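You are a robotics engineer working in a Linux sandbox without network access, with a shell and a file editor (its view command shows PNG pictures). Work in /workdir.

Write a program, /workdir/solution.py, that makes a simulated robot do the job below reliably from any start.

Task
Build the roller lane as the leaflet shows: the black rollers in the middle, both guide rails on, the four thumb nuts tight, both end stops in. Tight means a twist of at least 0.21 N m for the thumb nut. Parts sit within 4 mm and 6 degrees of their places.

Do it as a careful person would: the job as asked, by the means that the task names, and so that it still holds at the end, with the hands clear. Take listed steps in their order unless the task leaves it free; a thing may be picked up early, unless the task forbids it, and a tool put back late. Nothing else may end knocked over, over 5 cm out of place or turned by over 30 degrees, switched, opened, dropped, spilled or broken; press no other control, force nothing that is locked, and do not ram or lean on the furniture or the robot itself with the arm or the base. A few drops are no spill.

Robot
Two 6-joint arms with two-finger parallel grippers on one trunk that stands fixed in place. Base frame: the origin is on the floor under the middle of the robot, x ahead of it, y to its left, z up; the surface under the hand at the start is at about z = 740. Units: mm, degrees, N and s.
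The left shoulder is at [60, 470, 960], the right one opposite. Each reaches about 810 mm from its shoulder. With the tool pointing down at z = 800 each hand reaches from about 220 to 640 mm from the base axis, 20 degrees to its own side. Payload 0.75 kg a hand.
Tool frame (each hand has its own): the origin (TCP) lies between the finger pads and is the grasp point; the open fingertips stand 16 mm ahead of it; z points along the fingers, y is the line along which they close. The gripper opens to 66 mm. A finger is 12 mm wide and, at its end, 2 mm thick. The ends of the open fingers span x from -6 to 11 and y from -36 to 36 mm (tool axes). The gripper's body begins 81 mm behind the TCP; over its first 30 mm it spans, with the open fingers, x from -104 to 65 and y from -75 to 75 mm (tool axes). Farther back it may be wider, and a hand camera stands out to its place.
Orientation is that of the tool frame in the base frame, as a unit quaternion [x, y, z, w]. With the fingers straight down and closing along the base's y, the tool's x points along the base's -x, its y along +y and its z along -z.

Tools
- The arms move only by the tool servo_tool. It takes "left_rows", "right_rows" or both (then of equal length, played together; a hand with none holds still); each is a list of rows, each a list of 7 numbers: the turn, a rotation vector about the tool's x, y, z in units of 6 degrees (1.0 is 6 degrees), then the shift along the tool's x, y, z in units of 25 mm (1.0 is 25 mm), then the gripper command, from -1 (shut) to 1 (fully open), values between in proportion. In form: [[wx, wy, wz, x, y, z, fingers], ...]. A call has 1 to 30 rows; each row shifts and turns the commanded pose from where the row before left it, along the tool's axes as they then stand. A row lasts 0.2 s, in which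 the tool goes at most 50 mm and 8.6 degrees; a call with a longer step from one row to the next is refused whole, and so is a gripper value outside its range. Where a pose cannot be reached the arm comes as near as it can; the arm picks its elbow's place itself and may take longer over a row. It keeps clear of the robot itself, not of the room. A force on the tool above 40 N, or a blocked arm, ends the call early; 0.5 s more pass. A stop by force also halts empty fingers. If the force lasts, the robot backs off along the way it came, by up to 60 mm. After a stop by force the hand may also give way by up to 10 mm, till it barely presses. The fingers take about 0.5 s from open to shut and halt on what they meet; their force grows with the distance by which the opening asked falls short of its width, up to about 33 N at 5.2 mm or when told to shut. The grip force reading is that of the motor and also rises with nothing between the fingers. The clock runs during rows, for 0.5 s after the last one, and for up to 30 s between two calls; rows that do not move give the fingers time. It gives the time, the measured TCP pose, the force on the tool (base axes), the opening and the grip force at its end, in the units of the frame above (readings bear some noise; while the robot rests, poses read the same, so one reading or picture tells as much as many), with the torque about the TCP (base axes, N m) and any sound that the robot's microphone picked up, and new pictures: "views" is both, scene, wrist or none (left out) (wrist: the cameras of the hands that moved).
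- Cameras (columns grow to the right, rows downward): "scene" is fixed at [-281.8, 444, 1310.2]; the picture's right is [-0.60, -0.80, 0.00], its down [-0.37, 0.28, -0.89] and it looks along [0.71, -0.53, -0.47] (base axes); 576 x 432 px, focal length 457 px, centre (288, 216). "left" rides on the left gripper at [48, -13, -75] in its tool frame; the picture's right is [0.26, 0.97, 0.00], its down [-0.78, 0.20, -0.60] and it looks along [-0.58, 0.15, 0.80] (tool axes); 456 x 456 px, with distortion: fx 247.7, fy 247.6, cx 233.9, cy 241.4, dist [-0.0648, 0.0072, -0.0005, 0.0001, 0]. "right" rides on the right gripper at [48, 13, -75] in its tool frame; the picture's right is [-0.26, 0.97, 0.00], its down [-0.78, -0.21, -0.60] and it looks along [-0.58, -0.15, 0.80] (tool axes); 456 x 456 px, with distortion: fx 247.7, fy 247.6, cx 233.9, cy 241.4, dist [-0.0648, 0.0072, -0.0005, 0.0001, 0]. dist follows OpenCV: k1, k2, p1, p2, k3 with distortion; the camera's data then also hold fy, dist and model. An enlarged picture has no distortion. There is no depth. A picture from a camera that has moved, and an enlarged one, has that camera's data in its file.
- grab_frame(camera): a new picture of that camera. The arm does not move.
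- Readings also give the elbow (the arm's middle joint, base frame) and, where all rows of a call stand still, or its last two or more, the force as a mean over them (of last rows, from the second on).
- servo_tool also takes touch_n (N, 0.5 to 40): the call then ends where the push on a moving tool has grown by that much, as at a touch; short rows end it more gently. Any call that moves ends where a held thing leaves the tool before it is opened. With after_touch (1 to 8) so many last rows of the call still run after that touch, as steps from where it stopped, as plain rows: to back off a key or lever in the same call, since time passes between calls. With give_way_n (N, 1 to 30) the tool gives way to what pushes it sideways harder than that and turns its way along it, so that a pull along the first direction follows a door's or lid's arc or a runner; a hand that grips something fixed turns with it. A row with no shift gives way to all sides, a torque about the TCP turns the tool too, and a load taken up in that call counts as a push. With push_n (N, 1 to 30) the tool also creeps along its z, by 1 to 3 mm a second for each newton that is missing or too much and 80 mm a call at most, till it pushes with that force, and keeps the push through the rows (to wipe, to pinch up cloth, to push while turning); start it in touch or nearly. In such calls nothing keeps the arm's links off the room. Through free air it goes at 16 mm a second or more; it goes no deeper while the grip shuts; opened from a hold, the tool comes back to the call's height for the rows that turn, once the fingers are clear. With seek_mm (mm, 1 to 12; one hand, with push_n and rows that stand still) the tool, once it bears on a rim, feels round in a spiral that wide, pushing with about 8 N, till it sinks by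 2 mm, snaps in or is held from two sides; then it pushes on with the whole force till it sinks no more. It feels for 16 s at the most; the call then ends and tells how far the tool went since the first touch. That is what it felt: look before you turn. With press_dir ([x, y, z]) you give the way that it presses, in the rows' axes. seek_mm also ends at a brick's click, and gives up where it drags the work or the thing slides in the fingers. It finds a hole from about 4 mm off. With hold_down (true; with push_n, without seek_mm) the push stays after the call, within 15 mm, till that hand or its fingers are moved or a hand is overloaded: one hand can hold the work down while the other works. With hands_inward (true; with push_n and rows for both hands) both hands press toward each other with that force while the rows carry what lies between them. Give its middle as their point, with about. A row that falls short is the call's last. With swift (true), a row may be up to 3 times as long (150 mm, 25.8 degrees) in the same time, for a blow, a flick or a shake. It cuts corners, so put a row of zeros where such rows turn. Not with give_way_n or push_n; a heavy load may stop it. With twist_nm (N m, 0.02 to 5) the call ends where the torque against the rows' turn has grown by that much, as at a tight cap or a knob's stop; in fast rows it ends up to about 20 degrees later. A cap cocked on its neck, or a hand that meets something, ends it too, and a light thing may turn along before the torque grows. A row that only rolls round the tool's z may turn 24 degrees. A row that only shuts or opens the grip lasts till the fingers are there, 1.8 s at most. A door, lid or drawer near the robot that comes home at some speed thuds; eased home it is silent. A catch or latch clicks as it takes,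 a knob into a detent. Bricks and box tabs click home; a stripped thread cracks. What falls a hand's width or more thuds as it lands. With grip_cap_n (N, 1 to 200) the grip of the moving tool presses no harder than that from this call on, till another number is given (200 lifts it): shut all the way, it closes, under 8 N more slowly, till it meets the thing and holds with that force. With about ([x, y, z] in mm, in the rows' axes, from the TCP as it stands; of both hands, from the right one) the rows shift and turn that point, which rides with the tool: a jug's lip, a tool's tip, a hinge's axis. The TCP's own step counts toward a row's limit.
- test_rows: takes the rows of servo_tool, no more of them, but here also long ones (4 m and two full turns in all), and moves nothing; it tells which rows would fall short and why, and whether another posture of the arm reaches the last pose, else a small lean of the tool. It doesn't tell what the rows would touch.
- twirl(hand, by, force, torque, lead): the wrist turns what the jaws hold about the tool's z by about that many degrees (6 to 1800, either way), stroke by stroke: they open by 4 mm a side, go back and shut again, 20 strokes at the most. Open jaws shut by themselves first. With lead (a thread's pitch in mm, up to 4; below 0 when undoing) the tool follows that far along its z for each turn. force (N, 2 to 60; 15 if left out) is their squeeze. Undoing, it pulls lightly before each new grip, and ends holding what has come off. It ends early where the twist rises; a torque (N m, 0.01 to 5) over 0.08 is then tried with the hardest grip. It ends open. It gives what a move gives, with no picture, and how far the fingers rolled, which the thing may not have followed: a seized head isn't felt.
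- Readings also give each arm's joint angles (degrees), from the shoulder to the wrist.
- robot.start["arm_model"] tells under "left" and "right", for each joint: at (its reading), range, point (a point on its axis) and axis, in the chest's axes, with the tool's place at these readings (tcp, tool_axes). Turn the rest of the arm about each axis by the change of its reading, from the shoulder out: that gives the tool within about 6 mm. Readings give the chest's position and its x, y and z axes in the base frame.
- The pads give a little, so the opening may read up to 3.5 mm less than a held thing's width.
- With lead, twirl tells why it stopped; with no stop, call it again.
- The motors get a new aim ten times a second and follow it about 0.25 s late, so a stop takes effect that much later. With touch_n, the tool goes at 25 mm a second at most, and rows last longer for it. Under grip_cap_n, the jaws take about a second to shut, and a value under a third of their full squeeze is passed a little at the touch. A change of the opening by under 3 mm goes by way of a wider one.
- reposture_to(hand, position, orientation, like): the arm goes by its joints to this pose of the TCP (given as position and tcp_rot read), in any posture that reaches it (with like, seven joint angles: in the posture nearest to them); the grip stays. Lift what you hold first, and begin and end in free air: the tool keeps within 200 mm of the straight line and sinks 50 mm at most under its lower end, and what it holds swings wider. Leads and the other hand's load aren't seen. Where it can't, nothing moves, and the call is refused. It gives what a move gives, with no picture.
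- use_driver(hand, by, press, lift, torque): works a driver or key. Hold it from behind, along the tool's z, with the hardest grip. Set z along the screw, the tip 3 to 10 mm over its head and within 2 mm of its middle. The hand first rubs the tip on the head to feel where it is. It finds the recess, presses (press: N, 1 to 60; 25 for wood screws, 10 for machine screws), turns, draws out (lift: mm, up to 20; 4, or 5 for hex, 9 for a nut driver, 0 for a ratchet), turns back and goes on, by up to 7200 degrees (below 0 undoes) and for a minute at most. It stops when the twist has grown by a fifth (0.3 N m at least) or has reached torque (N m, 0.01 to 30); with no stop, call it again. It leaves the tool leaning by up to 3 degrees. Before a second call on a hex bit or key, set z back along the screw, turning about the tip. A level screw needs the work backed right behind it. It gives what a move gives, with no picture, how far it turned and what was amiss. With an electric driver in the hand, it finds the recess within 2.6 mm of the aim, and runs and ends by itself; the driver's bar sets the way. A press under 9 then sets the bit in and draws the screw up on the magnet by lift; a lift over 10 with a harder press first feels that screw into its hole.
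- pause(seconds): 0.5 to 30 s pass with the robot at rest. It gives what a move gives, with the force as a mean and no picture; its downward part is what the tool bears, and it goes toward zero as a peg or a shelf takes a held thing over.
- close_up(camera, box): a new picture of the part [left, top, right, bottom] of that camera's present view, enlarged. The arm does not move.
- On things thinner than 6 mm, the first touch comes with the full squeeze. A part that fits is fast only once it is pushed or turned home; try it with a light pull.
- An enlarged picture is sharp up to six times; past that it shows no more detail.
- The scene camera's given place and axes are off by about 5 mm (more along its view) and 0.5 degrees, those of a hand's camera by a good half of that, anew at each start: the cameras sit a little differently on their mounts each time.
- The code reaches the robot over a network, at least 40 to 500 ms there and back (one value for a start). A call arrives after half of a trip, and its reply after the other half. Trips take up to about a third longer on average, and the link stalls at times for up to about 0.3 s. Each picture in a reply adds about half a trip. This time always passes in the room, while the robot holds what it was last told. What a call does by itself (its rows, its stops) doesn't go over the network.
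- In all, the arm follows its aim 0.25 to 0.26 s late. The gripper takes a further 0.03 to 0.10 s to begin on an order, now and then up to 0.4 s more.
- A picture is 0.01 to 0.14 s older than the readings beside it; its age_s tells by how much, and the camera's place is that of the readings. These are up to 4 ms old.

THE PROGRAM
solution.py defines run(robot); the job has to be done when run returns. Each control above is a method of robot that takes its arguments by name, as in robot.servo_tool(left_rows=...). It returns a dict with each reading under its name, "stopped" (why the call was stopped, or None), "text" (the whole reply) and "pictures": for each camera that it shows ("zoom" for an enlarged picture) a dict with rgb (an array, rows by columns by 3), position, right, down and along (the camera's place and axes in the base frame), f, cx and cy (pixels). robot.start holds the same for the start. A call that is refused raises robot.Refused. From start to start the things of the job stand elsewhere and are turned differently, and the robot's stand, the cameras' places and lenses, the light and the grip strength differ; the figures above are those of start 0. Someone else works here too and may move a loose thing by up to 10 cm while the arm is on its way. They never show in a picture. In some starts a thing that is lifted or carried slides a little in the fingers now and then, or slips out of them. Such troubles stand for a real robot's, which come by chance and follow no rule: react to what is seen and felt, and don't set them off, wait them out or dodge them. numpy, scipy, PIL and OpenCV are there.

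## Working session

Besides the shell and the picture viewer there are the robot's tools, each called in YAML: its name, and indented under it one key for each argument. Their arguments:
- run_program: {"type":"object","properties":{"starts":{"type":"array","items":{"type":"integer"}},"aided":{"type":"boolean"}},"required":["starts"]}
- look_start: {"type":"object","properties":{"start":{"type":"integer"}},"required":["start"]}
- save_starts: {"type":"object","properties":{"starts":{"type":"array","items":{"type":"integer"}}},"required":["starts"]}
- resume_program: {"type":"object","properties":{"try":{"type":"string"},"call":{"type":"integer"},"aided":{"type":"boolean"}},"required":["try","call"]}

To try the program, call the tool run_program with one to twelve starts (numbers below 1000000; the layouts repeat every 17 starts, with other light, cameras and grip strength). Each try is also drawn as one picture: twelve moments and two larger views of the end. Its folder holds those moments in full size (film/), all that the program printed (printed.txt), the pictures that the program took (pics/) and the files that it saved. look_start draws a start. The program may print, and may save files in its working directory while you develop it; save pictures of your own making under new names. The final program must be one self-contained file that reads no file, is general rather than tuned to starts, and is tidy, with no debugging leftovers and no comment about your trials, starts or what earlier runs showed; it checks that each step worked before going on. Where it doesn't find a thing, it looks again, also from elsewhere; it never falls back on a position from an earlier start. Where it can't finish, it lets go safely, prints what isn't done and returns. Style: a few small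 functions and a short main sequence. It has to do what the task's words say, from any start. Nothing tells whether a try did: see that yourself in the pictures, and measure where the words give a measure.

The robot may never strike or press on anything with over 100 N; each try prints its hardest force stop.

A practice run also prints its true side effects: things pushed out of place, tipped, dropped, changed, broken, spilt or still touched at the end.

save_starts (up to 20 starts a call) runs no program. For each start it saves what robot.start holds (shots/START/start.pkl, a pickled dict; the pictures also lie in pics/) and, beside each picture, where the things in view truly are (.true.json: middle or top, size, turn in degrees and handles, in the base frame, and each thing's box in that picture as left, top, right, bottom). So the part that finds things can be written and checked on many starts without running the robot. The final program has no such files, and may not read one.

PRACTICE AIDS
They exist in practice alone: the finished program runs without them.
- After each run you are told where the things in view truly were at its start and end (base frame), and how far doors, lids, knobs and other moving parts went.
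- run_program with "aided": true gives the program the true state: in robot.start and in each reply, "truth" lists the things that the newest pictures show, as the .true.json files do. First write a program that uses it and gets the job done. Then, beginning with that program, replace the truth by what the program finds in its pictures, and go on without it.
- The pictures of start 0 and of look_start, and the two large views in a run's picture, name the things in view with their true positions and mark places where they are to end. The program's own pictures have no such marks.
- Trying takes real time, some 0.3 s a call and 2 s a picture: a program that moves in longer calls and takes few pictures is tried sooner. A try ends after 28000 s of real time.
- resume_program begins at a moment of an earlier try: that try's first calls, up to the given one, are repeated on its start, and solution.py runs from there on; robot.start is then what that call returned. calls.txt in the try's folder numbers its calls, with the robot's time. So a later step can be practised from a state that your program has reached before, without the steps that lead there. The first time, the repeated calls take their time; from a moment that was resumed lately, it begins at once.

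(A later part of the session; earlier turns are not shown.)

```bash
cd /workdir && ls && cat build.sh && wc -l src/*.py && cat dev/x_drop.py && (timeout 500 python3 dev/fake.py 0 13 2>&1 | tail -20)
```

```text
__pycache__
build.sh
dev
lib.py
mont.py
ov.py
pics
runs
shots
solution.py
src
src_025
src_032
start0
tri.py
#!/bin/bash
# usage: build.sh [extra files] -> solution.py with debug lines;  build.sh final -> tidy solution.py
cd /workdir
if [ "$1" = final ]; then cat src/*.py | grep -v '#dbg' > solution.py; else cat src/*.py "$@" > solution.py; fi
python3 -m py_compile solution.py
   205 src/a_geom.py
    63 src/b_kin.py
   131 src/b_model.py
   379 src/c_vision.py
   234 src/d_arm.py
    97 src/e_cell.py
    98 src/f_move.py
   249 src/g_find.py
   228 src/h_hand.py
   198 src/i_carry.py
   102 src/j_nut.py
   113 src/k_main.py
  2097 total

import random
RND=random.Random(); DROPS=[]; PCT={'steel':.6,'black':.6,'rail':.8,'nut':.8,'stop':.5}; TRIED=[]; ARMED=[None]; PENDING=[]
_play=Arm.play; _travel=travel
def travel(arm,goal):
    ARMED[0]=None
    if arm.held and not DONE[0] and (SEAT[0],) not in TRIED:
        TRIED.append((SEAT[0],))
        if RND.random()<PCT[arm.held.kind]: ARMED[0]=arm
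    try: _travel(arm,goal)
    finally: ARMED[0]=None
def play(self,path,widths=None,**o):
    if ARMED[0] is not self: return _play(self,path,widths,**o)
    ARMED[0]=None; k=RND.randrange(0,len(path)); part=self.held; w=KINDS[part.kind].thickness+6
    p=list(path[:k+2]); _play(self,p,[0]*min(k,len(p)-1)+[w]*(len(p)-min(k,len(p)-1)))
    at=apply(inv(self.cell.frame.pose),part.position)
    self.cell.call('pause',seconds=1); self.relax(); _play(self,[self.target]*3,0)
    trace('DROP',part.kind,self.name,'row',k,'of',len(path),'at',at,'op',self.opening,'call',self.cell.n); PENDING.append((part.kind,at))
    return True
Arm.play=play
_survey=survey
def survey(cell):
    if PENDING:
        kind,at=PENDING.pop(); arms=[a for a in cell.arms if not a.held]; seen={}
        for j,spots in enumerate([(at[:2],at[:2])]+LOOKS[:1]):
            for a in arms:
                with suppress(Trouble): look_at(a,apply(cell.frame.pose,[[*spots[a.side<0],20]]),320,65)
            pics=[cell.picture(a) for a in arms]+[cell.picture()]
            snap(cell,pics,None,'drop',kind=kind,at=at)
            for t in cell.last_truth: seen[(t['name'],tuple(t['centre']))]=t
        T=cell.robot.start['truth']; r1=min((t for t in T if 'roller' in t['name']),key=lambda t:t['centre'][0])['centre']; C=np.array([r1[0]+167,r1[1]-335,740.])
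        known=[apply(inv(cell.frame.pose),apply(p.pose,{'rail':[0,0,18],'stop':[0,0,41.5],'nut':[0,0,9.4]}.get(p.kind,[0,0,0]))) for p in cell.parts if p.kind==kind]
        for t in seen.values():
            if {'steel':'steel','black':'rubber'}.get(kind,kind) in t['name'] and all(np.linalg.norm(np.array(t['centre'])-C-c)>8 for c in known):
                trace('LANDED',kind,np.array(t['centre'])-C,t['yaw'],t.get('tilt'),'call',cell.n)
    _survey(cell)
SEAT=[None]; DONE=[False]
def tighten(cell,seat): cell.tight.add(seat)
def build(cell):
    RND.seed(int(abs(cell.robot.start['left_position'][0])*1000+cell.robot.start['pictures']['left']['rgb'].sum()))
    find_station(cell); sort_rollers(cell); insist(cell,survey)
    for seat in SEATS:
        SEAT[0]=seat.name; cell.setbacks=0
        for k in range(4):
            try:
                if k: cell.setbacks=k; recover(cell)
                fill(cell,seat); trace('FILLED',seat.name,k); break
            except Trouble as t:
                trace('TROUBLE',t,'call',cell.n)
                if 'can be found' in str(t): k=9; break
        else: k=9
        if k==9:
            trace('GIVEUP',seat.name)
            for a in cell.arms:
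                if a.held: cell.forget(a.held); let_go(a)
            if seat.kind in cell.missing(): COUNTS[seat.kind]-=1
            else:
                odd=[p for p in cell.on(None) if p.kind==seat.kind and (p.pose[2,2]<.95 or p.position[2]>TABLE_Z+12 or p.kind in('steel','black','stop'))]
                for p in odd[:1]: p.put(p.pose,cell.frame,p.cov); p.kind='junk'; COUNTS[seat.kind]-=1
            for kind in cell.missing(): COUNTS[kind]=sum(p.kind==kind for p in cell.parts)
    DONE[0]=True
0 The roller lane is built.
13 The roller lane is built.
```

```bash
cd /workdir && cat src/a_geom.py src/b_kin.py src/b_model.py
```

```text
from contextlib import suppress
from math import acos, atan2, cos, hypot, sin

import cv2
import numpy as np
from scipy.spatial.transform import Rotation

(X, Y, Z), SAME = np.eye(3), np.eye(4)


class Trouble(Exception):
    """A step did not work."""


# ---------------------------------------------------------------- poses

def unit(v):
    v = np.asarray(v, float)
    return v / np.maximum(np.linalg.norm(v, axis=-1, keepdims=True), 1e-12)


def turn(axis, degrees):
    return cv2.Rodrigues(axis * (degrees * np.pi / 180))[0]


def cross(a, b):
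    return a[..., [1, 2, 0]] * b[..., [2, 0, 1]] - a[..., [2, 0, 1]] * b[..., [1, 2, 0]]


def pose(position=(0, 0, 0), rotation=None):
    t = SAME.copy()
    t[:3, 3] = position
    if rotation is not None:
        t[:3, :3] = rotation
    return t


def inv(t):
    return pose(-t[:3, :3].T @ t[:3, 3], t[:3, :3].T)


def apply(t, points):
    return np.asarray(points, float) @ t[:3, :3].T + t[:3, 3]


def from_twist(v):
    """Pose from three shifts (mm) and a rotation vector (degrees)."""
    return pose(v[:3], cv2.Rodrigues(np.radians(np.asarray(v[3:], float)))[0])


def to_twist(t):
    return np.concatenate([t[:3, 3], np.degrees(cv2.Rodrigues(t[:3, :3].copy())[0][:, 0])])


def shifted(t, by):
    return pose(t[:3, 3] + by, t[:3, :3])


def gap(a, b):
    """Distance (mm) and angle (degrees) between two poses."""
    v = to_twist(inv(a) @ b)
    return np.linalg.norm(v[:3]), np.linalg.norm(v[3:])


def blend(a, b, share):
    return a @ from_twist(to_twist(inv(a) @ b) * share)


def spread(*sigmas):
    """Covariance from two (mm, degrees) or six standard deviations."""
    return np.diag(np.repeat(np.array(sigmas, float), 6 // len(sigmas)) ** 2)


# ---------------------------------------------------------------- shapes

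class Solid:
    """A convex solid between two polygons, with optional holes through it."""

    def __init__(self, lower, upper, paint, holes=(), sharp=True):
        n = len(lower)
        self.corners = v = np.vstack([lower, upper]).astype(float)
        self.paint, self.holes, self.sharp = paint, holes, sharp
        i = np.arange(n)
        j = (i + 1) % n
        caps = [cross(v[k + i], v[k + j]).sum(0) for k in (0, n)]
        normals = unit(np.vstack([caps, cross(v[n + j] - v[i], v[n + i] - v[j])]))
        on_face = v[np.r_[0, n, i]]
        self.normals = normals * np.sign(((on_face - v.mean(0)) * normals).sum(1))[:, None]
        self.offsets = (self.normals * on_face).sum(1)
        self.edges = np.c_[np.r_[i, n + i, j], np.r_[j, n + j, n + j]]
        self.faces = np.c_[np.r_[0 * i, 0 * i + 1, 2 + i], np.r_[2 + i, 2 + i, 2 + j]]
        self.middle = v.mean(0)
        self.radius = np.linalg.norm(v - self.middle, axis=1).max()

    def span(self, eye, rays):
        """Where each ray enters and leaves the solid."""
        room = self.offsets - self.normals @ eye + 1e-9
        rates = self.normals / room[:, None]
        enter = (rates[room < 0] @ rays.T).min(0, initial=np.inf)
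        leave = (rates[room > 0] @ rays.T).max(0, initial=1e-12)
        return 1 / enter.clip(1e-12), 1 / leave

    def hit(self, eye, rays):
        """Distance along each ray to the solid, infinite for a miss."""
        enter, leave = self.span(eye, rays)
        for hole in self.holes:
            start, end = hole.span(eye, rays)
            enter = np.where((start <= enter + 1e-6) & (enter <= end), end + 1e-6, enter)
        return np.where((enter < leave) & (enter > 0), enter, np.inf)

    def outline(self, eye):
        """End points of the edges that can bound the solid as seen from the eye."""
        front = self.normals @ eye > self.offsets
        edges = [self.corners[self.edges[front[self.faces[:, 0]] != front[self.faces[:, 1]]]]]
        edges += [h.corners[h.edges[h.faces[:, 0] < 2]] for h in self.holes]
        return np.concatenate(edges)


def prism(profile, axis, low, high, paint, **more):
    ends = [np.insert(np.array(profile, float), axis, at, axis=1) for at in (low, high)]
    return Solid(*ends, paint, **more)


def rectangle(a, b):
    return [(a[0], b[0]), (a[1], b[0]), (a[1], b[1]), (a[0], b[1])]


def box(x, y, z, paint, **more):
    return prism(rectangle(x, y), 2, *z, paint, **more)


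def circle(middle, radius, n):
    a = np.arange(n) * 2 * np.pi / n
    return np.add(middle, radius * (1 + (np.pi / n) ** 2 / 3) * np.c_[np.cos(a), np.sin(a)])


def cylinder(middle, radius, axis, low, high, paint, n=24, **more):
    return prism(circle(middle, radius, n), axis, low, high, paint, **more)


def taper(a, b, axis, paint, **more):
    """A solid between two cross sections, each given as (profile, place on the axis)."""
    return Solid(*[np.insert(np.array(p, float), axis, at, axis=1) for p, at in (a, b)], paint, **more)


class Body:
    """Something rigid: its solids, its pose on its parent and how well that is known."""

    def __init__(self, solids=(), local=None, parent=None, cov=None, kind=None):
        self.solids, self.parent, self.kind = list(solids), parent, kind
        self.local = np.eye(4) if local is None else local
        self.cov = cov

    @property
    def pose(self):
        return self.local if self.parent is None else self.parent.pose @ self.local

    @property
    def position(self):
        return self.pose[:3, 3]

    def rides_on(self, other):
        return self is other or (self.parent is not None and self.parent.rides_on(other))

    def put(self, where, parent, cov):
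        self.local = where if parent is None else inv(parent.pose) @ where
        self.parent, self.cov = parent, cov


def lattice(most):
    v = np.mgrid[-most:most + 1, -most:most + 1, -most:most + 1].reshape(3, -1).T
    return unit(v[(np.gcd.reduce(v, axis=1) == 1) & (v @ [100, 10, 1] > 0)])


class Hull:
    """Many convex solids, each given by its corners, to tell how far they are from others at the least."""

    FINE, COARSE = lattice(2), lattice(1)

    def __init__(self, corners):
        self.corners = corners
        self.low, self.high = self.extent(self.FINE, range(len(corners)))

    def extent(self, directions, chosen):
        corners = [self.corners[k] for k in chosen]
        along, starts = directions @ np.vstack(corners).T, np.cumsum([0] + [len(c) for c in corners[:-1]])
        return np.minimum.reduceat(along, starts, 1), np.maximum.reduceat(along, starts, 1)

    def distances(self, other, rotation, enough=40.0):
        """For each of its solids, which are turned by about this rotation, the distance to the other hull."""
        apart = lambda low, high, their_low, their_high: np.maximum(
            low[..., None] - their_high[:, None], their_low[:, None] - high[..., None]).max(0)
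        distances = apart(self.low, self.high, other.low, other.high)
        mine, theirs = (np.flatnonzero(distances.min(k) < enough) for k in (1, 0))
        if len(mine):
            across = cross((self.COARSE @ rotation.T)[:, None], np.eye(3)).reshape(-1, 3)
            directions = np.vstack([self.FINE @ rotation.T, unit(across[np.abs(across).max(1) > .1])])
            near = np.ix_(mine, theirs)
            distances[near] = np.maximum(distances[near], apart(*self.extent(directions, mine), *other.extent(directions, theirs)))
        return distances.min(1)


def corners_of(*placed):
    """The corners of solids that are given as (solids, pose)."""
    return [apply(t, s.corners) for solids, t in placed for s in solids]


# ---------------------------------------------------------------- arm geometry

UPPER_ARM, FOREARM, HAND = np.array([60.0, 0, 300.0]), 300.0, 199.8
# Masses (kg) at the elbow, the wrist and the fingers, and the torques (N m) that the shoulder can lift and hold.
LIMB_MASSES, LIFTS, HOLDS = (1.55, 1.85, .4), 18.7, 20.8
JOINT_LOW = np.array([-175.0, -104, 2, -175, -105, -175])
JOINT_HIGH = np.array([175.0, 70, 178, 175, 126, 175])


def links(shoulder, q):
    """Tool pose, joint axes and points on them, for six joint angles."""
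    base = turn(Z, q[0])
    elbow = shoulder + base @ turn(Y, q[1]) @ UPPER_ARM
    fore = base @ turn(Y, q[1] + q[2])
    wrist = elbow + FOREARM * fore[:, 2]
    rolled = fore @ turn(Z, q[3])
    tool = rolled @ turn(Y, q[4]) @ turn(Z, q[5])
    axes = np.array([Z, base[:, 1], base[:, 1], fore[:, 2], rolled[:, 1], tool[:, 2]])
    return pose(wrist + HAND * tool[:, 2], tool), axes, np.array([shoulder, shoulder, elbow, wrist, wrist, wrist])


def joints(shoulder, tool):
    """Joint angles for a tool pose; the arm is stretched toward a pose that is out of reach."""
    x, y, z = tool[:3, 3] - HAND * tool[:3, 2] - shoulder
    upper, bent, far = hypot(*UPPER_ARM), atan2(UPPER_ARM[0], UPPER_ARM[2]), hypot(x, y, z)
    elbow = acos(max(-1, min((far ** 2 - upper ** 2 - FOREARM ** 2) / (2 * upper * FOREARM), 1)))
    lift = atan2(hypot(x, y), z) - atan2(FOREARM * sin(elbow), upper + FOREARM * cos(elbow))
    q = np.degrees([atan2(y, x), lift - bent, elbow + bent])
    r = (turn(Z, q[0]) @ turn(Y, q[1] + q[2])).T @ tool[:3, :3]
    wrist = np.degrees([atan2(r[1, 2], r[0, 2]), atan2(hypot(r[0, 2], r[1, 2]), r[2, 2]), atan2(r[2, 1], -r[2, 0])])
    return np.concatenate([q, wrist])


def jacobian(shoulder, q):
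    """Twist of the tool, in its own axes, for one degree of each joint."""
    tool, axes, points = links(shoulder, q)
    back = tool[:3, :3].T
    return np.vstack([back @ np.radians(cross(axes, tool[:3, 3] - points)).T, back @ axes.T])


def burden(shoulder, q, mass):
    """The torques (N m) that the arm's own weight and a load (kg) in the fingers put on the shoulder."""
    tool, axes, points = links(shoulder, q)
    levers = (np.array([points[2], points[3], tool[:3, 3]]) - shoulder) @ [axes[1, 1], -axes[1, 0], 0]
    return 9.81e-3 * levers @ LIMB_MASSES, 9.81e-3 * levers[2] * mass


def lead(shoulder, q, way, mass):
    """Degrees by which the command of each joint must lead it, against its sag and its friction on the way it turns."""
    own, load = burden(shoulder, q, mass)
    sag = [0, -.3 - .085 * own - .28 * load, -.3 - .15 * load, 0, -.05, 0]
    return sag + way * np.array([.15, .45 + .045 * own + .07 * load, .33, .14, .22, .14])


def sweep(shoulder, a, b):
    """Joint angles along a straight line in the joints, with a soft start and end."""
    probe = [links(shoulder, a + (b - a) * s)[0] for s in np.linspace(0, 1, 9)]
    far, turned = np.max([gap(p, q) for p, q in zip(probe, probe[1:])], axis=0) * 8
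    n = int(max(far / 28, turned / 6)) + 3
    shares = np.cumsum(np.minimum(np.minimum(np.arange(n) + 1, n - np.arange(n)), 3))
    return [a + (b - a) * s for s in shares / shares[-1]]


# ---------------------------------------------------------------- the parts (mm)
# Lane axes: origin on the table under the middle of the frame, x across the lane, y along it.

TABLE_Z, TABLE_EDGE = 740.0, -255.0
BAR_X, BAR_TOP, STUD_Y, STUD_TOP = 90.0, 60.0, 150.0, 80.0
NOTCHES, AXLE_Z = (-112.5, -37.5, 37.5, 112.5), 54.5
SLOT_Y, STOP_Z = 190.0, 12.5
RACK_X, RACK_Y, RACK_Z = (-167.0, -89.0, -11.0, 67.0), 335.0, 31.0
HOLDER_X, HOLDER_Y, HOLDER_Z = (7.0, 63.0), -340.0, 5.0
TRAY, TRAY_HALF, TRAY_Z = (-130.0, -310.0), 60.0, 5.0
ROLLER_RADIUS, RAIL_FOOT, FIN_TOP, FIN_END, STOP_TOP = 24.9, 4.0, 35.6, 107.2, 82.5
NUT_RADIUS, NUT_TOP, PITCH = 13.5, 18.8, 1.25
FINGERTIP = 16.5


def frame_solids():
    cuts = [(-SLOT_Y, 2.9)] + [(y, 4.8) for y in NOTCHES] + [(SLOT_Y, 2.9)]
    teeth = np.reshape([-204.8] + [y + s * half for y, half in cuts for s in (-1, 1)] + [204.8], (-1, 2))
    solids = []
    for side in (-1, 1):
        x, top = (side * BAR_X - 12.85, side * BAR_X + 12.85), BAR_TOP - .1
        solids += [box(x, (-204.8, 204.8), (.4, 38), "black"), box(x, (-187.1, 187.1), (38, 50.5), "black"),
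                   box((-77, 77), (side * 149.5 - 19.5, side * 149.5 + 19.5), (0, 6), "steel")]
        for k, (a, b) in enumerate(teeth):
            foot, ca, cb = 38 if k in (0, 6) else 50.5, .3 if k == 0 else 2, .3 if k == 6 else 2
            profile = [(a, foot), (b, foot), (b, top - cb), (b - cb, top), (a + ca, top), (a, top - ca)]
            solids.append(prism(profile, 0, *x, "black"))
        solids += [cylinder((side * BAR_X, y), 3.7, 2, top, STUD_TOP, "steel", 12) for y in (-STUD_Y, STUD_Y)]
    return solids


def stand_solids():
    """The nut tray, the holder of the end stops and the roller rack."""
    both = np.array([-1, 1])
    solids = [box(TRAY[0] + TRAY_HALF * both, TRAY[1] + TRAY_HALF * both, (.3, TRAY_Z), "grey"),
              box(np.mean(HOLDER_X) + 49.5 * both, HOLDER_Y + 84.8 * both, (.3, 4.4), "grey")]
    solids += [box(x + s * 5.5 + 2.5 * both, HOLDER_Y + 60 * both, (4, 20), "cap", sharp=False)
               for x in HOLDER_X for s in both]
    solids += [cylinder(np.add(TRAY, (x, y)), 2.5, 2, TRAY_Z, 15, "grey", 6, sharp=False) for x in 36 * both for y in 36 * both]
    return solids + [box((RACK_X[0] - 32, RACK_X[-1] + 32), RACK_Y + s * 50 + 8 * both, (0, 10), "cap", sharp=False)
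                     for s in both]


def bound_solids():
    """The table, and the room behind the frame where the leaflet stands."""
    return [box((-600, 600), (-900, 900), (-50, 0), "table"),
            prism([(125, 0), (500, 0), (500, 270), (255, 270)], 1, -330, 330, "table")]


def beyond_solids():
    """What is seen past the near edge of the table, where no colour can be told beforehand."""
    return [box((-3000, TABLE_EDGE), (-3000, 3000), (-2, -1), "hand", sharp=False)]


def trunk_solids():
    """The beam of the robot's stand, from the middle of its chest."""
    return [box((-200, 183), (-700, 700), (-400, -102), "hand")]


def roller_solids(paint):
    solids = [cylinder((0, 0), ROLLER_RADIUS, 0, -70.1, 70.1, paint, 32), cylinder((0, 0), 4, 0, -91, 91, "mirror", 12)]
    for s in (-1, 1):
        solids += [taper((circle((0, 0), ROLLER_RADIUS, 32), s * 70.1), (circle((0, 0), 23, 32), s * 73), 0, "cap"),
                   cylinder((0, 0), 9, 0, s * 73, s * 74, "steel", 12, sharp=False)]
    return solids


def rail_solids():
    holes = [cylinder((y, 0), 4.7, 2, 0, RAIL_FOOT, "blue", 16) for y in (-STUD_Y, STUD_Y)]
    return [box((-165, 165), (-12, 12), (0, RAIL_FOOT), "blue", holes=holes),
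            box((-FIN_END, FIN_END), (-2.5, 2.5), (RAIL_FOOT, FIN_TOP), "blue")]


def stop_solids():
    plate = [(-88.5, 25.5), (88.5, 25.5), (88.5, STOP_TOP - 4), (84.5, STOP_TOP), (-84.5, STOP_TOP), (-88.5, STOP_TOP - 4)]
    return [prism(plate, 1, -2, 2, "yellow"), box((-75, 75), (-2, 2), (0, 25.5), "yellow")]


def nut_solids():
    sizes = (12.5, 4.7), (NUT_RADIUS, 6), (NUT_RADIUS, NUT_TOP - 1.8), (12.3, NUT_TOP)
    rings = [(circle((0, 0), radius, 24), z) for radius, z in sizes]
    return [taper(a, b, 2, "red") for a, b in zip(rings, rings[1:])] + [
        cylinder((0, 0), 8.2, 2, 0, 4.7, "brass", 16), cylinder((0, 0), 4.2, 2, NUT_TOP, NUT_TOP + .05, "bore", 16)]


def finger_solids(side):
    section = lambda x, y, z: (rectangle(x, side * np.array(y)), z)
    tip, middle = section((-1.95, 8.15), (0, 1.6), FINGERTIP), section((-16.15, 16.85), (3.8, 19.4), -25.6)
    return [taper(tip, middle, 2, "hand"), taper(middle, section((-30, 23), (4.5, 26), -46), 2, "hand", sharp=False),
            box((-35, 29), (side * 4, side * 27), (-62, -44), "hand", sharp=False),
            box((-28, 21), (side * 4, side * 27), (-81, -62), "hand", sharp=False)]


def palm_solids():
    """The slide, the motor and the two camera mounts of a gripper."""
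    return [box((-37, 26), (-75, 75), (-104, -81), "hand", sharp=False),
            box((-45, 26), (-30, 30), (-215, -104), "hand", sharp=False),
            prism([(-45, -135), (-82, -140), (-118, -120), (-110, -95), (-45, -115)], 1, -28, 28, "hand", sharp=False),
            box((26, 66), (-24, 24), (-100, -77), "hand", sharp=False)]


def limb_ends(shoulder, q):
    """The cross sections at both ends of the upper arm and of the forearm."""
    _, axes, points = links(shoulder, q)
    ends = np.array([points[1:3], points[2:4]])
    across = unit(cross(ends[:, 1] - ends[:, 0], axes[1]))
    return [e[:, None] + np.array(rectangle((-28, 28), (-33, 33))) @ [a, axes[1]] for e, a in zip(ends, across)]


FINGERS, PALM = [finger_solids(s) for s in (-1, 1)], palm_solids()
SHAPES = {"steel": roller_solids("mirror"), "black": roller_solids("black"), "rail": rail_solids(),
          "stop": stop_solids(), "nut": nut_solids()}
COUNTS = {"rail": 2, "nut": 4, "stop": 2, "black": 2, "steel": 2}
MASSES = {"rail": .15, "nut": .02, "stop": .08, "black": .38, "steel": .38}
ALONG = turn(Z, 90)
RACK = [pose([x, RACK_Y, RACK_Z], ALONG) for x in RACK_X]
HOLDER = [pose([x, HOLDER_Y, HOLDER_Z], ALONG) for x in HOLDER_X]
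# The ways in which each part can lie on a flat surface, the usual one first.
RESTS = {"rail": [pose(), pose(12.6 * Z, turn(X, 106.7))], "stop": [pose(2 * Z, turn(X, 90))],
         "nut": [pose(), pose(NUT_RADIUS * Z, turn(X, 90)), pose(NUT_TOP * Z, turn(X, 180))],
         "black": [pose(ROLLER_RADIUS * Z)], "steel": [pose(ROLLER_RADIUS * Z)]}
# Lines that outline each long part from most sides; that of a roller holds for an eye on its z axis.
ARCH = circle((0, 0), ROLLER_RADIUS, 12)[:7]
ROLLER_CONTOUR = [[(70, *p) for p in ARCH] + [(-70, *p) for p in ARCH[::-1]] + [(70, *ARCH[0])]]
CONTOURS = {"steel": ROLLER_CONTOUR, "black": ROLLER_CONTOUR,
            "rail": [[(-165, -12, 2), (165, -12, 2), (165, 12, 2), (-165, 12, 2), (-165, -12, 2)],
                     [(-FIN_END, 0, 6), (-FIN_END, 0, FIN_TOP), (FIN_END, 0, FIN_TOP), (FIN_END, 0, 6)]],
            "stop": [[(s * x, 0, z) for x, z in ((0, 0), (75, 0), (75, 25.5), (88.5, 25.5), (88.5, STOP_TOP), (0, STOP_TOP))]
                     for s in (-1, 1)]}
```

```bash
cd /workdir && cat src/c_vision.py
```

```text
# ---------------------------------------------------------------- seeing

PIXEL_MIDDLE, EDGE_NOISE, SHAPE_NOISE = .5, 1.0, .35
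# Colours relative to the table top.
PAINTS = {"table": (1, 1, 1), "black": (.2, .2, .2), "hand": (.2, .2, .2), "cap": (.42, .42, .44),
          "grey": (.62, .62, .65), "steel": (.75, .75, .75), "mirror": (.7, .7, .7), "blue": (.25, .42, .85),
          "red": (.85, .2, .2), "yellow": (1.05, .82, .15), "brass": (.65, .48, .08), "bore": (.2, .03, .03)}
PAINT_NAMES = list(PAINTS)
PAINT_RGB = np.array(list(PAINTS.values()), float)


def paint_ids(*names):
    return [PAINT_NAMES.index(n) for n in names]


def likeness(rgb):
    """How much white-balanced pixels look like each paint, from 0 to 1."""
    r, g, b = np.moveaxis(rgb, -1, 0)
    most, mean = np.maximum(rgb.max(-1), .12), rgb.mean(-1)
    ramp = lambda value, none, full: np.clip((value - none) / (full - none), 0, 1)
    like = {"blue": ramp((b - r) / most, .15, .35), "red": ramp((r - g - np.abs(g - b)) / most, .1, .25),
            "yellow": ramp(np.minimum(g - b, 2 * (g - .55 * r)) / most, .15, .35)}
    plain, dark = 1 - sum(like.values()).clip(0, 1), ramp(most, .7, .5)
    like.update(table=plain * ramp(mean, .3, .5), grey=plain * ramp(mean, 1.05, .9), cap=plain * ramp(mean, .85, .65),
                steel=np.ones_like(plain), mirror=np.ones_like(plain), brass=like["yellow"], black=dark, hand=dark,
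                bore=np.maximum(dark, like["red"]))
    return np.stack([like[name] for name in PAINT_NAMES])


class Picture:
    """One picture and the camera body that took it."""

    def __init__(self, data, camera):
        self.camera, self.f = camera, data["f"]
        self.scale = np.array([data["f"], data.get("fy", data["f"])])
        self.centre = np.array([data["cx"], data["cy"]]) - PIXEL_MIDDLE
        self.dist = np.array(data.get("dist", np.zeros(5)), float)
        self.size = np.array(data["rgb"].shape[1::-1])
        self.raw = data["rgb"].astype(np.float32)
        self.rgb = None

    def project(self, points):
        """Pixels and depths of points."""
        p = apply(inv(self.camera.pose), points)
        xy = np.clip(p[..., :2] / np.maximum(p[..., 2:], 1e-3), -1.6, 1.6)
        k1, k2, p1, p2, k3 = self.dist
        r2 = (xy ** 2).sum(-1, keepdims=True)
        xy = xy * (1 + r2 * (k1 + r2 * (k2 + r2 * k3)) + 2 * xy @ [[p2], [p1]]) + r2 * [p2, p1]
        return xy * self.scale + self.centre, p[..., 2]

    def rays(self, pixels):
        xy = (np.asarray(pixels, float).reshape(-1, 1, 2) - self.centre) / self.scale
        xy = cv2.undistortPoints(xy, np.eye(3), self.dist).reshape(-1, 2)
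        return unit(np.c_[xy, np.ones(len(xy))]) @ self.camera.pose[:3, :3].T

    def inside(self, pixels, margin=0):
        return ((pixels > margin) & (pixels < self.size - 1 - margin)).all(-1)

    def sample(self, pixels, image=None):
        pixels = np.asarray(pixels, np.float32)
        image = self.rgb if image is None else image
        return cv2.remap(image, pixels[..., 0], pixels[..., 1], cv2.INTER_LINEAR, borderMode=cv2.BORDER_REPLICATE)

    def balance(self, bodies):
        """Scales the colours so that the table top is white."""
        grid = np.mgrid[4:self.size[0]:12, 4:self.size[1]:12].reshape(2, -1).T
        seen = self.raw[grid[:, 1], grid[:, 0]]
        paint = cast(bodies, self.camera.position, self.rays(grid))[1]
        plain = (np.ptp(seen, axis=1) < .3 * seen.max(1)) & (seen.max(1) > 70)
        table = plain & (paint == 0)
        chosen = seen[table if table.sum() > 30 else plain if plain.sum() > 30 else ...]
        self.rgb = self.raw / np.maximum(np.median(chosen, axis=0), 40)

    def expect(self, bodies):
        """Notes what the known things hide, and which colours they do not account for."""
        bodies = [b for b in bodies if b is not self.camera.parent]
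        if self.rgb is None:
            self.balance(bodies)
        grid = np.mgrid[1:self.size[1] + 2:3, 1:self.size[0] + 2:3]
        distance, paint, _ = cast(bodies, self.camera.position, self.rays(grid[::-1].reshape(2, -1).T))
        full = lambda a: a.reshape(grid.shape[1:]).repeat(3, 0).repeat(3, 1)[:self.size[1], :self.size[0]]
        self.distance, paint = full(distance), full(paint)
        self.vote = 2 * likeness(self.rgb) - 1
        for number in np.unique(paint[paint > 0]):
            self.vote[number][cv2.dilate(np.uint8(paint == number), np.ones((5, 5))) > 0] *= 0
        self.plain = np.isin(paint, paint_ids("table", "black")) & (cv2.morphologyEx(np.uint8(paint), cv2.MORPH_GRADIENT, np.ones((5, 5))) == 0)

    def support(self, points, paints, votes=None):
        """For points that should have these paints: 1 if they are seen so, -1 if not, 0 if hidden."""
        pixels, depth = self.project(points)
        column, row = np.moveaxis(pixels.round().clip(0, self.size - 1).astype(int), -1, 0)
        free = self.distance[row, column] > np.linalg.norm(points - self.camera.position, axis=-1) - 6
        return (self.vote if votes is None else votes)[paints, row, column] * (free & self.inside(pixels) & (depth > 15))


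def cast(bodies, eye, rays):
    """Distance, paint and body number of what each ray meets first."""
    distance = np.full(len(rays), np.inf)
    paint, owner = np.zeros(len(rays), int), np.full(len(rays), -1)
    for number, body in enumerate(bodies):
        t = body.pose
        local_eye, local_rays = apply(inv(t), eye), rays @ t[:3, :3]
        for solid in body.solids:
            to = solid.middle - local_eye
            reach = to @ to - solid.radius ** 2
            near = np.flatnonzero(local_rays @ to > (np.sqrt(reach) if reach > 0 else -np.inf))
            if len(near):
                d = solid.hit(local_eye, local_rays[near])
                nearer = d < distance[near]
                near = near[nearer]
                distance[near], paint[near], owner[near] = d[nearer], PAINT_NAMES.index(solid.paint), number
    return distance, paint, owner


def vague(inner, outer):
    """Which pairs of paints give an edge whose sign of contrast is not known."""
    shiny, dark = paint_ids("steel", "mirror"), paint_ids("black", "hand", "cap", "blue", "red", "yellow")
    return (np.isin(inner, shiny) & ~np.isin(outer, dark)) | (np.isin(outer, shiny) & ~np.isin(inner, dark))


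def usable(inner, outer):
    """Which pairs of paints give an edge that is worth looking for."""
    clear = (np.linalg.norm(PAINT_RGB[inner] - PAINT_RGB[outer], axis=1) > .3) & ~vague(inner, outer)
    return (clear | np.isin(inner, paint_ids("mirror"))) & (outer != PAINT_NAMES.index("hand"))


class Edges:
    """Points along the visible outlines of some bodies in a picture."""

    def __init__(self, picture, bodies, wanted, step=4.0, clear=2.5):
        self.picture, self.bodies = picture, bodies
        eye = picture.camera.position
        ends, owner, paint = [np.zeros((0, 2, 3))], [], []
        for number, body in enumerate(bodies):
            if any(body is w for w in wanted):
                t = body.pose
                local_eye = apply(inv(t), eye)
                for solid in body.solids:
                    if solid.sharp:
                        ends.append(apply(t, solid.outline(local_eye)))
                        owner += [number] * len(ends[-1])
                        paint += [PAINT_NAMES.index(solid.paint)] * len(ends[-1])
        ends = np.concatenate(ends)
        along = ends[:, 1] - ends[:, 0]
        pixels, depth = picture.project(ends)
        aside = ((pixels < 0).all(1) | (pixels > picture.size).all(1)).any(1) & (depth > 15).all(1)
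        counts = np.ceil(np.linalg.norm(along, axis=1) * picture.f / 200 + 1e-6).astype(int).clip(1, 600) * ~aside
        edge = np.repeat(np.arange(len(ends)), counts)
        share = (np.arange(len(edge)) - np.repeat(np.cumsum(counts) - counts, counts) + .5) / counts[edge]
        points = ends[edge, 0] + along[edge] * share[:, None]
        pixels, depth = picture.project(points)
        side = cross(unit(points - eye), along[edge] / counts[edge, None])
        length = np.linalg.norm(side, axis=1) * picture.f / np.maximum(depth, 1)
        length *= (depth > 15) & picture.inside(pixels, 3)
        keep = np.diff(np.floor(np.cumsum(length) / step), prepend=0) > 0
        points, side, depth, edge = points[keep], unit(side[keep]), depth[keep], edge[keep]
        owner, paint = np.array(owner, int)[edge], np.array(paint, int)[edge]
        offsets = np.array([-clear, -.3, .3, clear])[:, None, None] * side * (depth / picture.f)[:, None]
        distance, met, who = (a.reshape(4, -1) for a in cast(bodies, eye, unit(points + offsets - eye).reshape(-1, 3)))
        own = (met == paint) & (who == owner)
        flip = own[2] & ~own[1]
        side[flip] *= -1
        met[:, flip], own[:, flip], distance[:, flip] = met[::-1, flip], own[::-1, flip], distance[::-1, flip]
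        far = np.linalg.norm(points - eye, axis=1)
        keep = own[0] & own[1] & (met[2] == met[3]) & (distance[2] > far - 3) & usable(paint, met[2])
        self.owner, self.inner, self.outer = owner[keep], paint[keep], met[2, keep]
        self.local, self.local_side = points[keep], side[keep]
        self.telling = ~np.isin([self.inner, self.outer], paint_ids("brass")).any(0)
        for number in np.unique(self.owner):
            mine, back = self.owner == number, inv(bodies[number].pose)
            self.local[mine] = apply(back, self.local[mine])
            self.local_side[mine] = self.local_side[mine] @ back[:3, :3].T
        self.locate()
        self.first = self.pixels

    def fresh(self):
        """Whether the points have moved so little that they still lie on the visible outlines."""
        return np.abs(self.pixels - self.first).max(initial=0) < 2

    def locate(self):
        """Where the points now lie, in space and in the picture."""
        self.points, self.side = self.local.copy(), self.local_side.copy()
        for number in np.unique(self.owner):
            mine, t = self.owner == number, self.bodies[number].pose
            self.points[mine], self.side[mine] = apply(t, self.local[mine]), self.local_side[mine] @ t[:3, :3].T
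        self.pixels = self.picture.project(self.points)[0]
        along = cross(self.side, unit(self.points - self.picture.camera.position))
        tangent = unit(self.picture.project(self.points + .1 * along)[0] - self.pixels)
        outward = (self.picture.project(self.points + .1 * self.side)[0] - self.pixels) / .1
        self.normal = tangent[:, ::-1] * [1, -1]
        rate = (outward * self.normal).sum(1)
        self.normal *= np.sign(rate)[:, None]
        self.rate = np.abs(rate)
        self.noise = np.maximum(EDGE_NOISE, SHAPE_NOISE * self.rate)

    def strength(self, pixels, offsets, which=...):
        """How much the picture looks like each edge at these distances across it from some pixels."""
        normal, inner, outer = self.normal[which], self.inner[which], self.outer[which]
        line = pixels[:, None] + np.arange(offsets[0] - 2.5, offsets[-1] + 2.6, .5)[:, None] * normal[:, None]
        sideways = (normal[:, ::-1] * [1, -1])[:, None]
        rgb = sum(self.picture.sample(line + k * sideways) for k in (-1, 0, 1)) / 3
        either = vague(inner, outer)[:, None]
        level = (rgb * unit(np.where(either, 1, PAINT_RGB[outer] - PAINT_RGB[inner]))[:, None]).sum(2)
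        slope = (level[:, 7:-3] + level[:, 6:-4] - level[:, 4:-6] - level[:, 3:-7]) / 2
        slope = np.where(either, 1.5 * np.abs(slope), slope)
        like, rows = likeness(rgb), np.arange(len(rgb))
        fitting = like[inner, rows, :-10] * (.3 + .7 * like[outer, rows, 10:])
        return slope, fitting * self.picture.inside(line[:, 5:-5], 1)

    def match(self, reach):
        """Finds each edge in the picture, up to reach pixels away."""
        self.found, self.quality = self.pixels, np.zeros(len(self.pixels))
        if not len(self.pixels):
            return
        reach = np.broadcast_to(reach, len(self.pixels))
        widest = np.ceil(reach.max()) + 1
        offsets = np.arange(-widest, widest + .1, .5)
        slope, fitting = self.strength(self.pixels, offsets)
        peak = np.zeros_like(slope, bool)
        peak[:, 1:-1] = (slope[:, 1:-1] >= slope[:, :-2]) & (slope[:, 1:-1] > slope[:, 2:])
        score = np.sqrt(slope.clip(0, .5)) * fitting * peak * (1 - .5 * (offsets / reach[:, None]) ** 2).clip(0)
        rows, best = np.arange(len(slope)), score.argmax(1).clip(1, len(offsets) - 2)
        a, b, c = (slope[rows, best + k] for k in (-1, 0, 1))
        exact = offsets[best] + .25 * ((a - c) / np.minimum(a - 2 * b + c, -1e-6)).clip(-1, 1)
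        self.found = self.pixels + exact[:, None] * self.normal
        self.quality = np.clip((b - .04) / .12, 0, 1) * fitting[rows, best] * (score[rows, best] > 0)

    def of(self, body):
        """Which of the points belong to a body; for None, all."""
        return np.array([body is None or b is body for b in self.bodies])[self.owner]

    def error(self):
        return ((self.found - self.pixels) * self.normal).sum(1)

    def jacobian(self, free):
        """Pixels that each point moves outward for a small twist of each free body."""
        columns = []
        for body in free:
            t = body.pose
            sign = np.array([b.rides_on(body) for b in self.bodies], float) - self.picture.camera.rides_on(body)
            side = self.side @ t[:3, :3] * (self.rate * sign[self.owner])[:, None]
            columns += [side, np.radians(cross(apply(inv(t), self.points), side))]
        return np.hstack(columns)


def agreement(edges, body=None):
    """The share of a body's edge points that the pictures show where they belong, and how many there are in all."""
    good = np.concatenate([((e.quality > .3) & (np.abs(e.error()) < 1.2 * e.noise))[e.of(body) & e.telling] for e in edges])
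    return good.sum() / max(len(good), 1), len(good)


def fit(pictures, bodies, wanted, free, rounds=6, widest=14.0, priors=None):
    """Moves the free bodies till the outlines of the wanted ones match the pictures."""
    priors = priors or [b.local.copy() for b in free]
    firmness = np.zeros((6 * len(free),) * 2)
    for k, body in enumerate(free):
        firmness[6 * k:6 * k + 6, 6 * k:6 * k + 6] = np.linalg.inv(body.cov)
    prior_cov = cov = np.linalg.inv(firmness)
    sights = [[b for b in bodies if b is not p.camera.parent] for p in pictures]
    for picture, sight in zip(pictures, sights):
        if picture.rgb is None:
            picture.balance(sight)
    edges = [None] * len(pictures)
    for k in range(rounds):
        limit = widest * (2.5 / widest) ** (k / max(rounds - 2, 1))
        edges = [e if e and e.fresh() else Edges(p, sight, wanted) for e, p, sight in zip(edges, pictures, sights)]
        for e in edges:
            j = e.jacobian(free)
            doubt = np.sqrt(((j @ prior_cov) * j).sum(1))
            e.reach = np.maximum(np.minimum(2 + 2.5 * doubt, limit), 2.5 * e.noise)
            e.match(e.reach)
        for inner in range(4):
            normal = firmness.copy()
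            pull = firmness @ np.concatenate([to_twist(inv(b.local) @ p) for b, p in zip(free, priors)])
            for e in edges:
                j, error = e.jacobian(free), e.error()
                scale = np.maximum(e.reach * .5 * .6 ** inner, .6 * e.noise)
                weight = e.quality / (1 + (error / scale) ** 2) ** 2 / np.maximum(scale, e.noise) ** 2
                normal += j.T @ (j * weight[:, None])
                pull += j.T @ (error * weight)
            cov = np.linalg.inv(normal)
            for body, twist in zip(free, (cov @ pull).reshape(-1, 6)):
                body.local = body.local @ from_twist(twist)
            for e in edges:
                e.locate()
    return edges, [cov[6 * k:6 * k + 6, 6 * k:6 * k + 6] for k in range(len(free))]


def probes(solids, each=3.0):
    """Points just inside the telling solids of a shape, and their paints."""
    dice, points, paints = np.random.default_rng(0), [], []
    for solid in solids:
        if solid.sharp and solid.paint not in ("steel", "mirror", "brass", "bore"):
            n = int(each * solid.radius ** .5) + 1
            a, b = solid.corners[dice.integers(len(solid.corners), size=(2, n))] - solid.middle
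            inset = (1 - 4 / np.ptp(solid.corners, axis=0)).clip(.3)
            points += list(solid.middle + inset * (a + (b - a) * dice.uniform(-.1, 1.1, (n, 1)).clip(0, 1)))
            paints += paint_ids(solid.paint) * n
    return np.array(points), np.array(paints)


def in_poses(points, poses):
    return points @ np.swapaxes(poses[:, :3, :3], 1, 2) + poses[:, None, :3, 3]


def by_colour(pictures, points, paints):
    """A judge of a thing's poses by the colours at some points on it; each picture adds from -1 to 1."""
    return lambda poses: sum(p.support(in_poses(points, poses), paints).mean(1) for p in pictures)


def by_outline(edges, body, half=1.2):
    """A judge of a body's poses, near its present one, by how sharply the pictures change across its outline."""
    def judge(poses):
        total = np.zeros(len(poses))
        for e in (e for e in edges if e.of(body).any()):
            mine, grey = e.of(body), e.picture.rgb.mean(2)
            pixels = e.picture.project(in_poses(e.local[mine], poses))[0]
            across = e.normal[mine] * np.maximum(half * e.rate[mine, None], 1.5)
            steps = np.abs(np.diff([e.picture.sample(pixels + k * across, grey) for k in (-3, -1, 1, 3)], axis=0))
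            total += (steps[1] - np.minimum(steps[0], steps[2])).clip(0, .12).sum(1)
        return total
    return judge


def stray_edges(picture, paint, blur):
    """For eight directions, how near each pixel is to an edge that runs so, in a paint, and that nothing known accounts for."""
    if paint in paint_ids("black", "cap"):
        image, unknown = np.sqrt(picture.rgb.mean(2)), picture.plain
    else:
        image, unknown = likeness(picture.rgb)[paint] / 8, picture.vote[paint] != 0
    dx, dy = (np.int16(1000 * cv2.Sobel(cv2.GaussianBlur(image, (0, 0), 1), -1, *order)) for order in ((1, 0), (0, 1)))
    edges, heading = (cv2.Canny(dx, dy, 50, 90, L2gradient=True) > 0) & unknown, np.arctan2(dx, -dy.astype(float))
    apart = [cv2.distanceTransform(np.uint8(~edges | (np.abs(np.sin(heading - k * np.pi / 8)) > .3)), cv2.DIST_L2, 3) for k in range(8)]
    near = (1 - np.array(apart) / blur).clip(0)
    return near - near.mean(0)


def by_contour(pictures, kind, paint, blur):
    """A judge of a part's poses by the stray edges along its contour; each picture adds up to 1."""
    dashes = [a + (b - a) * np.c_[[s, s + .02]] for line in CONTOURS[kind] for a, b in zip(np.array(line), np.array(line[1:]))
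              for n in [int(np.linalg.norm(b - a) / 28) + 1] for s in (np.arange(n) + .5) / n]
    maps = [stray_edges(p, paint, blur) for p in pictures]

    def judge(poses):
        total, poses = 0, poses.copy()
        for picture, near in zip(pictures, maps):
            if kind in ("steel", "black"):
                poses[:, :3, 1] = unit(cross(picture.camera.position - poses[:, :3, 3], poses[:, :3, 0]))
                poses[:, :3, 2] = cross(poses[:, :3, 0], poses[:, :3, 1])
            starts, ends = (in_poses(points, poses) for points in np.swapaxes(dashes, 0, 1))
            run = picture.project(ends)[0] - picture.project(starts)[0]
            total += picture.support(starts, (np.arctan2(run[..., 1], run[..., 0]) * 8 / np.pi).round().astype(int) % 8, near).mean(1)
        return total
    return judge


def lengthwise(edges, body, reach=30):
    """How far a long body must slide along itself for its ends to lie where the pictures show them."""
    shifts = np.arange(-reach, reach + 1)
    poses, total = body.pose @ np.array([pose(s * X) for s in shifts]), np.zeros(len(shifts))
    for e in edges:
        ends = np.flatnonzero(e.of(body) & (np.abs(e.local_side[:, 0]) > .3))[:400]
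        if len(ends):
            pixels = e.picture.project(in_poses(e.local[ends], poses))[0].reshape(-1, 2)
            slope, fitting = e.strength(pixels, np.array([-1, 1]), np.tile(ends, len(shifts)))
            total += (np.clip((slope - .04) / .12, 0, 1) * fitting).max(1).reshape(len(shifts), -1).sum(1)
    return shifts[total.argmax()] * (total.max() > 1.2 * total[np.abs(shifts) < 3].max() + 2)


def hunt(judge, poses, jump):
    """The pose, among these or some jumps (mm, degrees) from the best of them, that a judge likes best."""
    dice, poses = np.random.default_rng(0), np.array(poses)
    for scale in (1, 1, .7, .5, .3, .2, .1):
        best = poses[np.argsort(-judge(poses), kind="stable")[:8]]
        jumps = dice.normal(size=(400, 6)) * jump * scale
        poses = np.concatenate([best, best[np.arange(400) % len(best)] @ [from_twist(v) for v in jumps]])
    return poses[judge(poses).argmax()]
```

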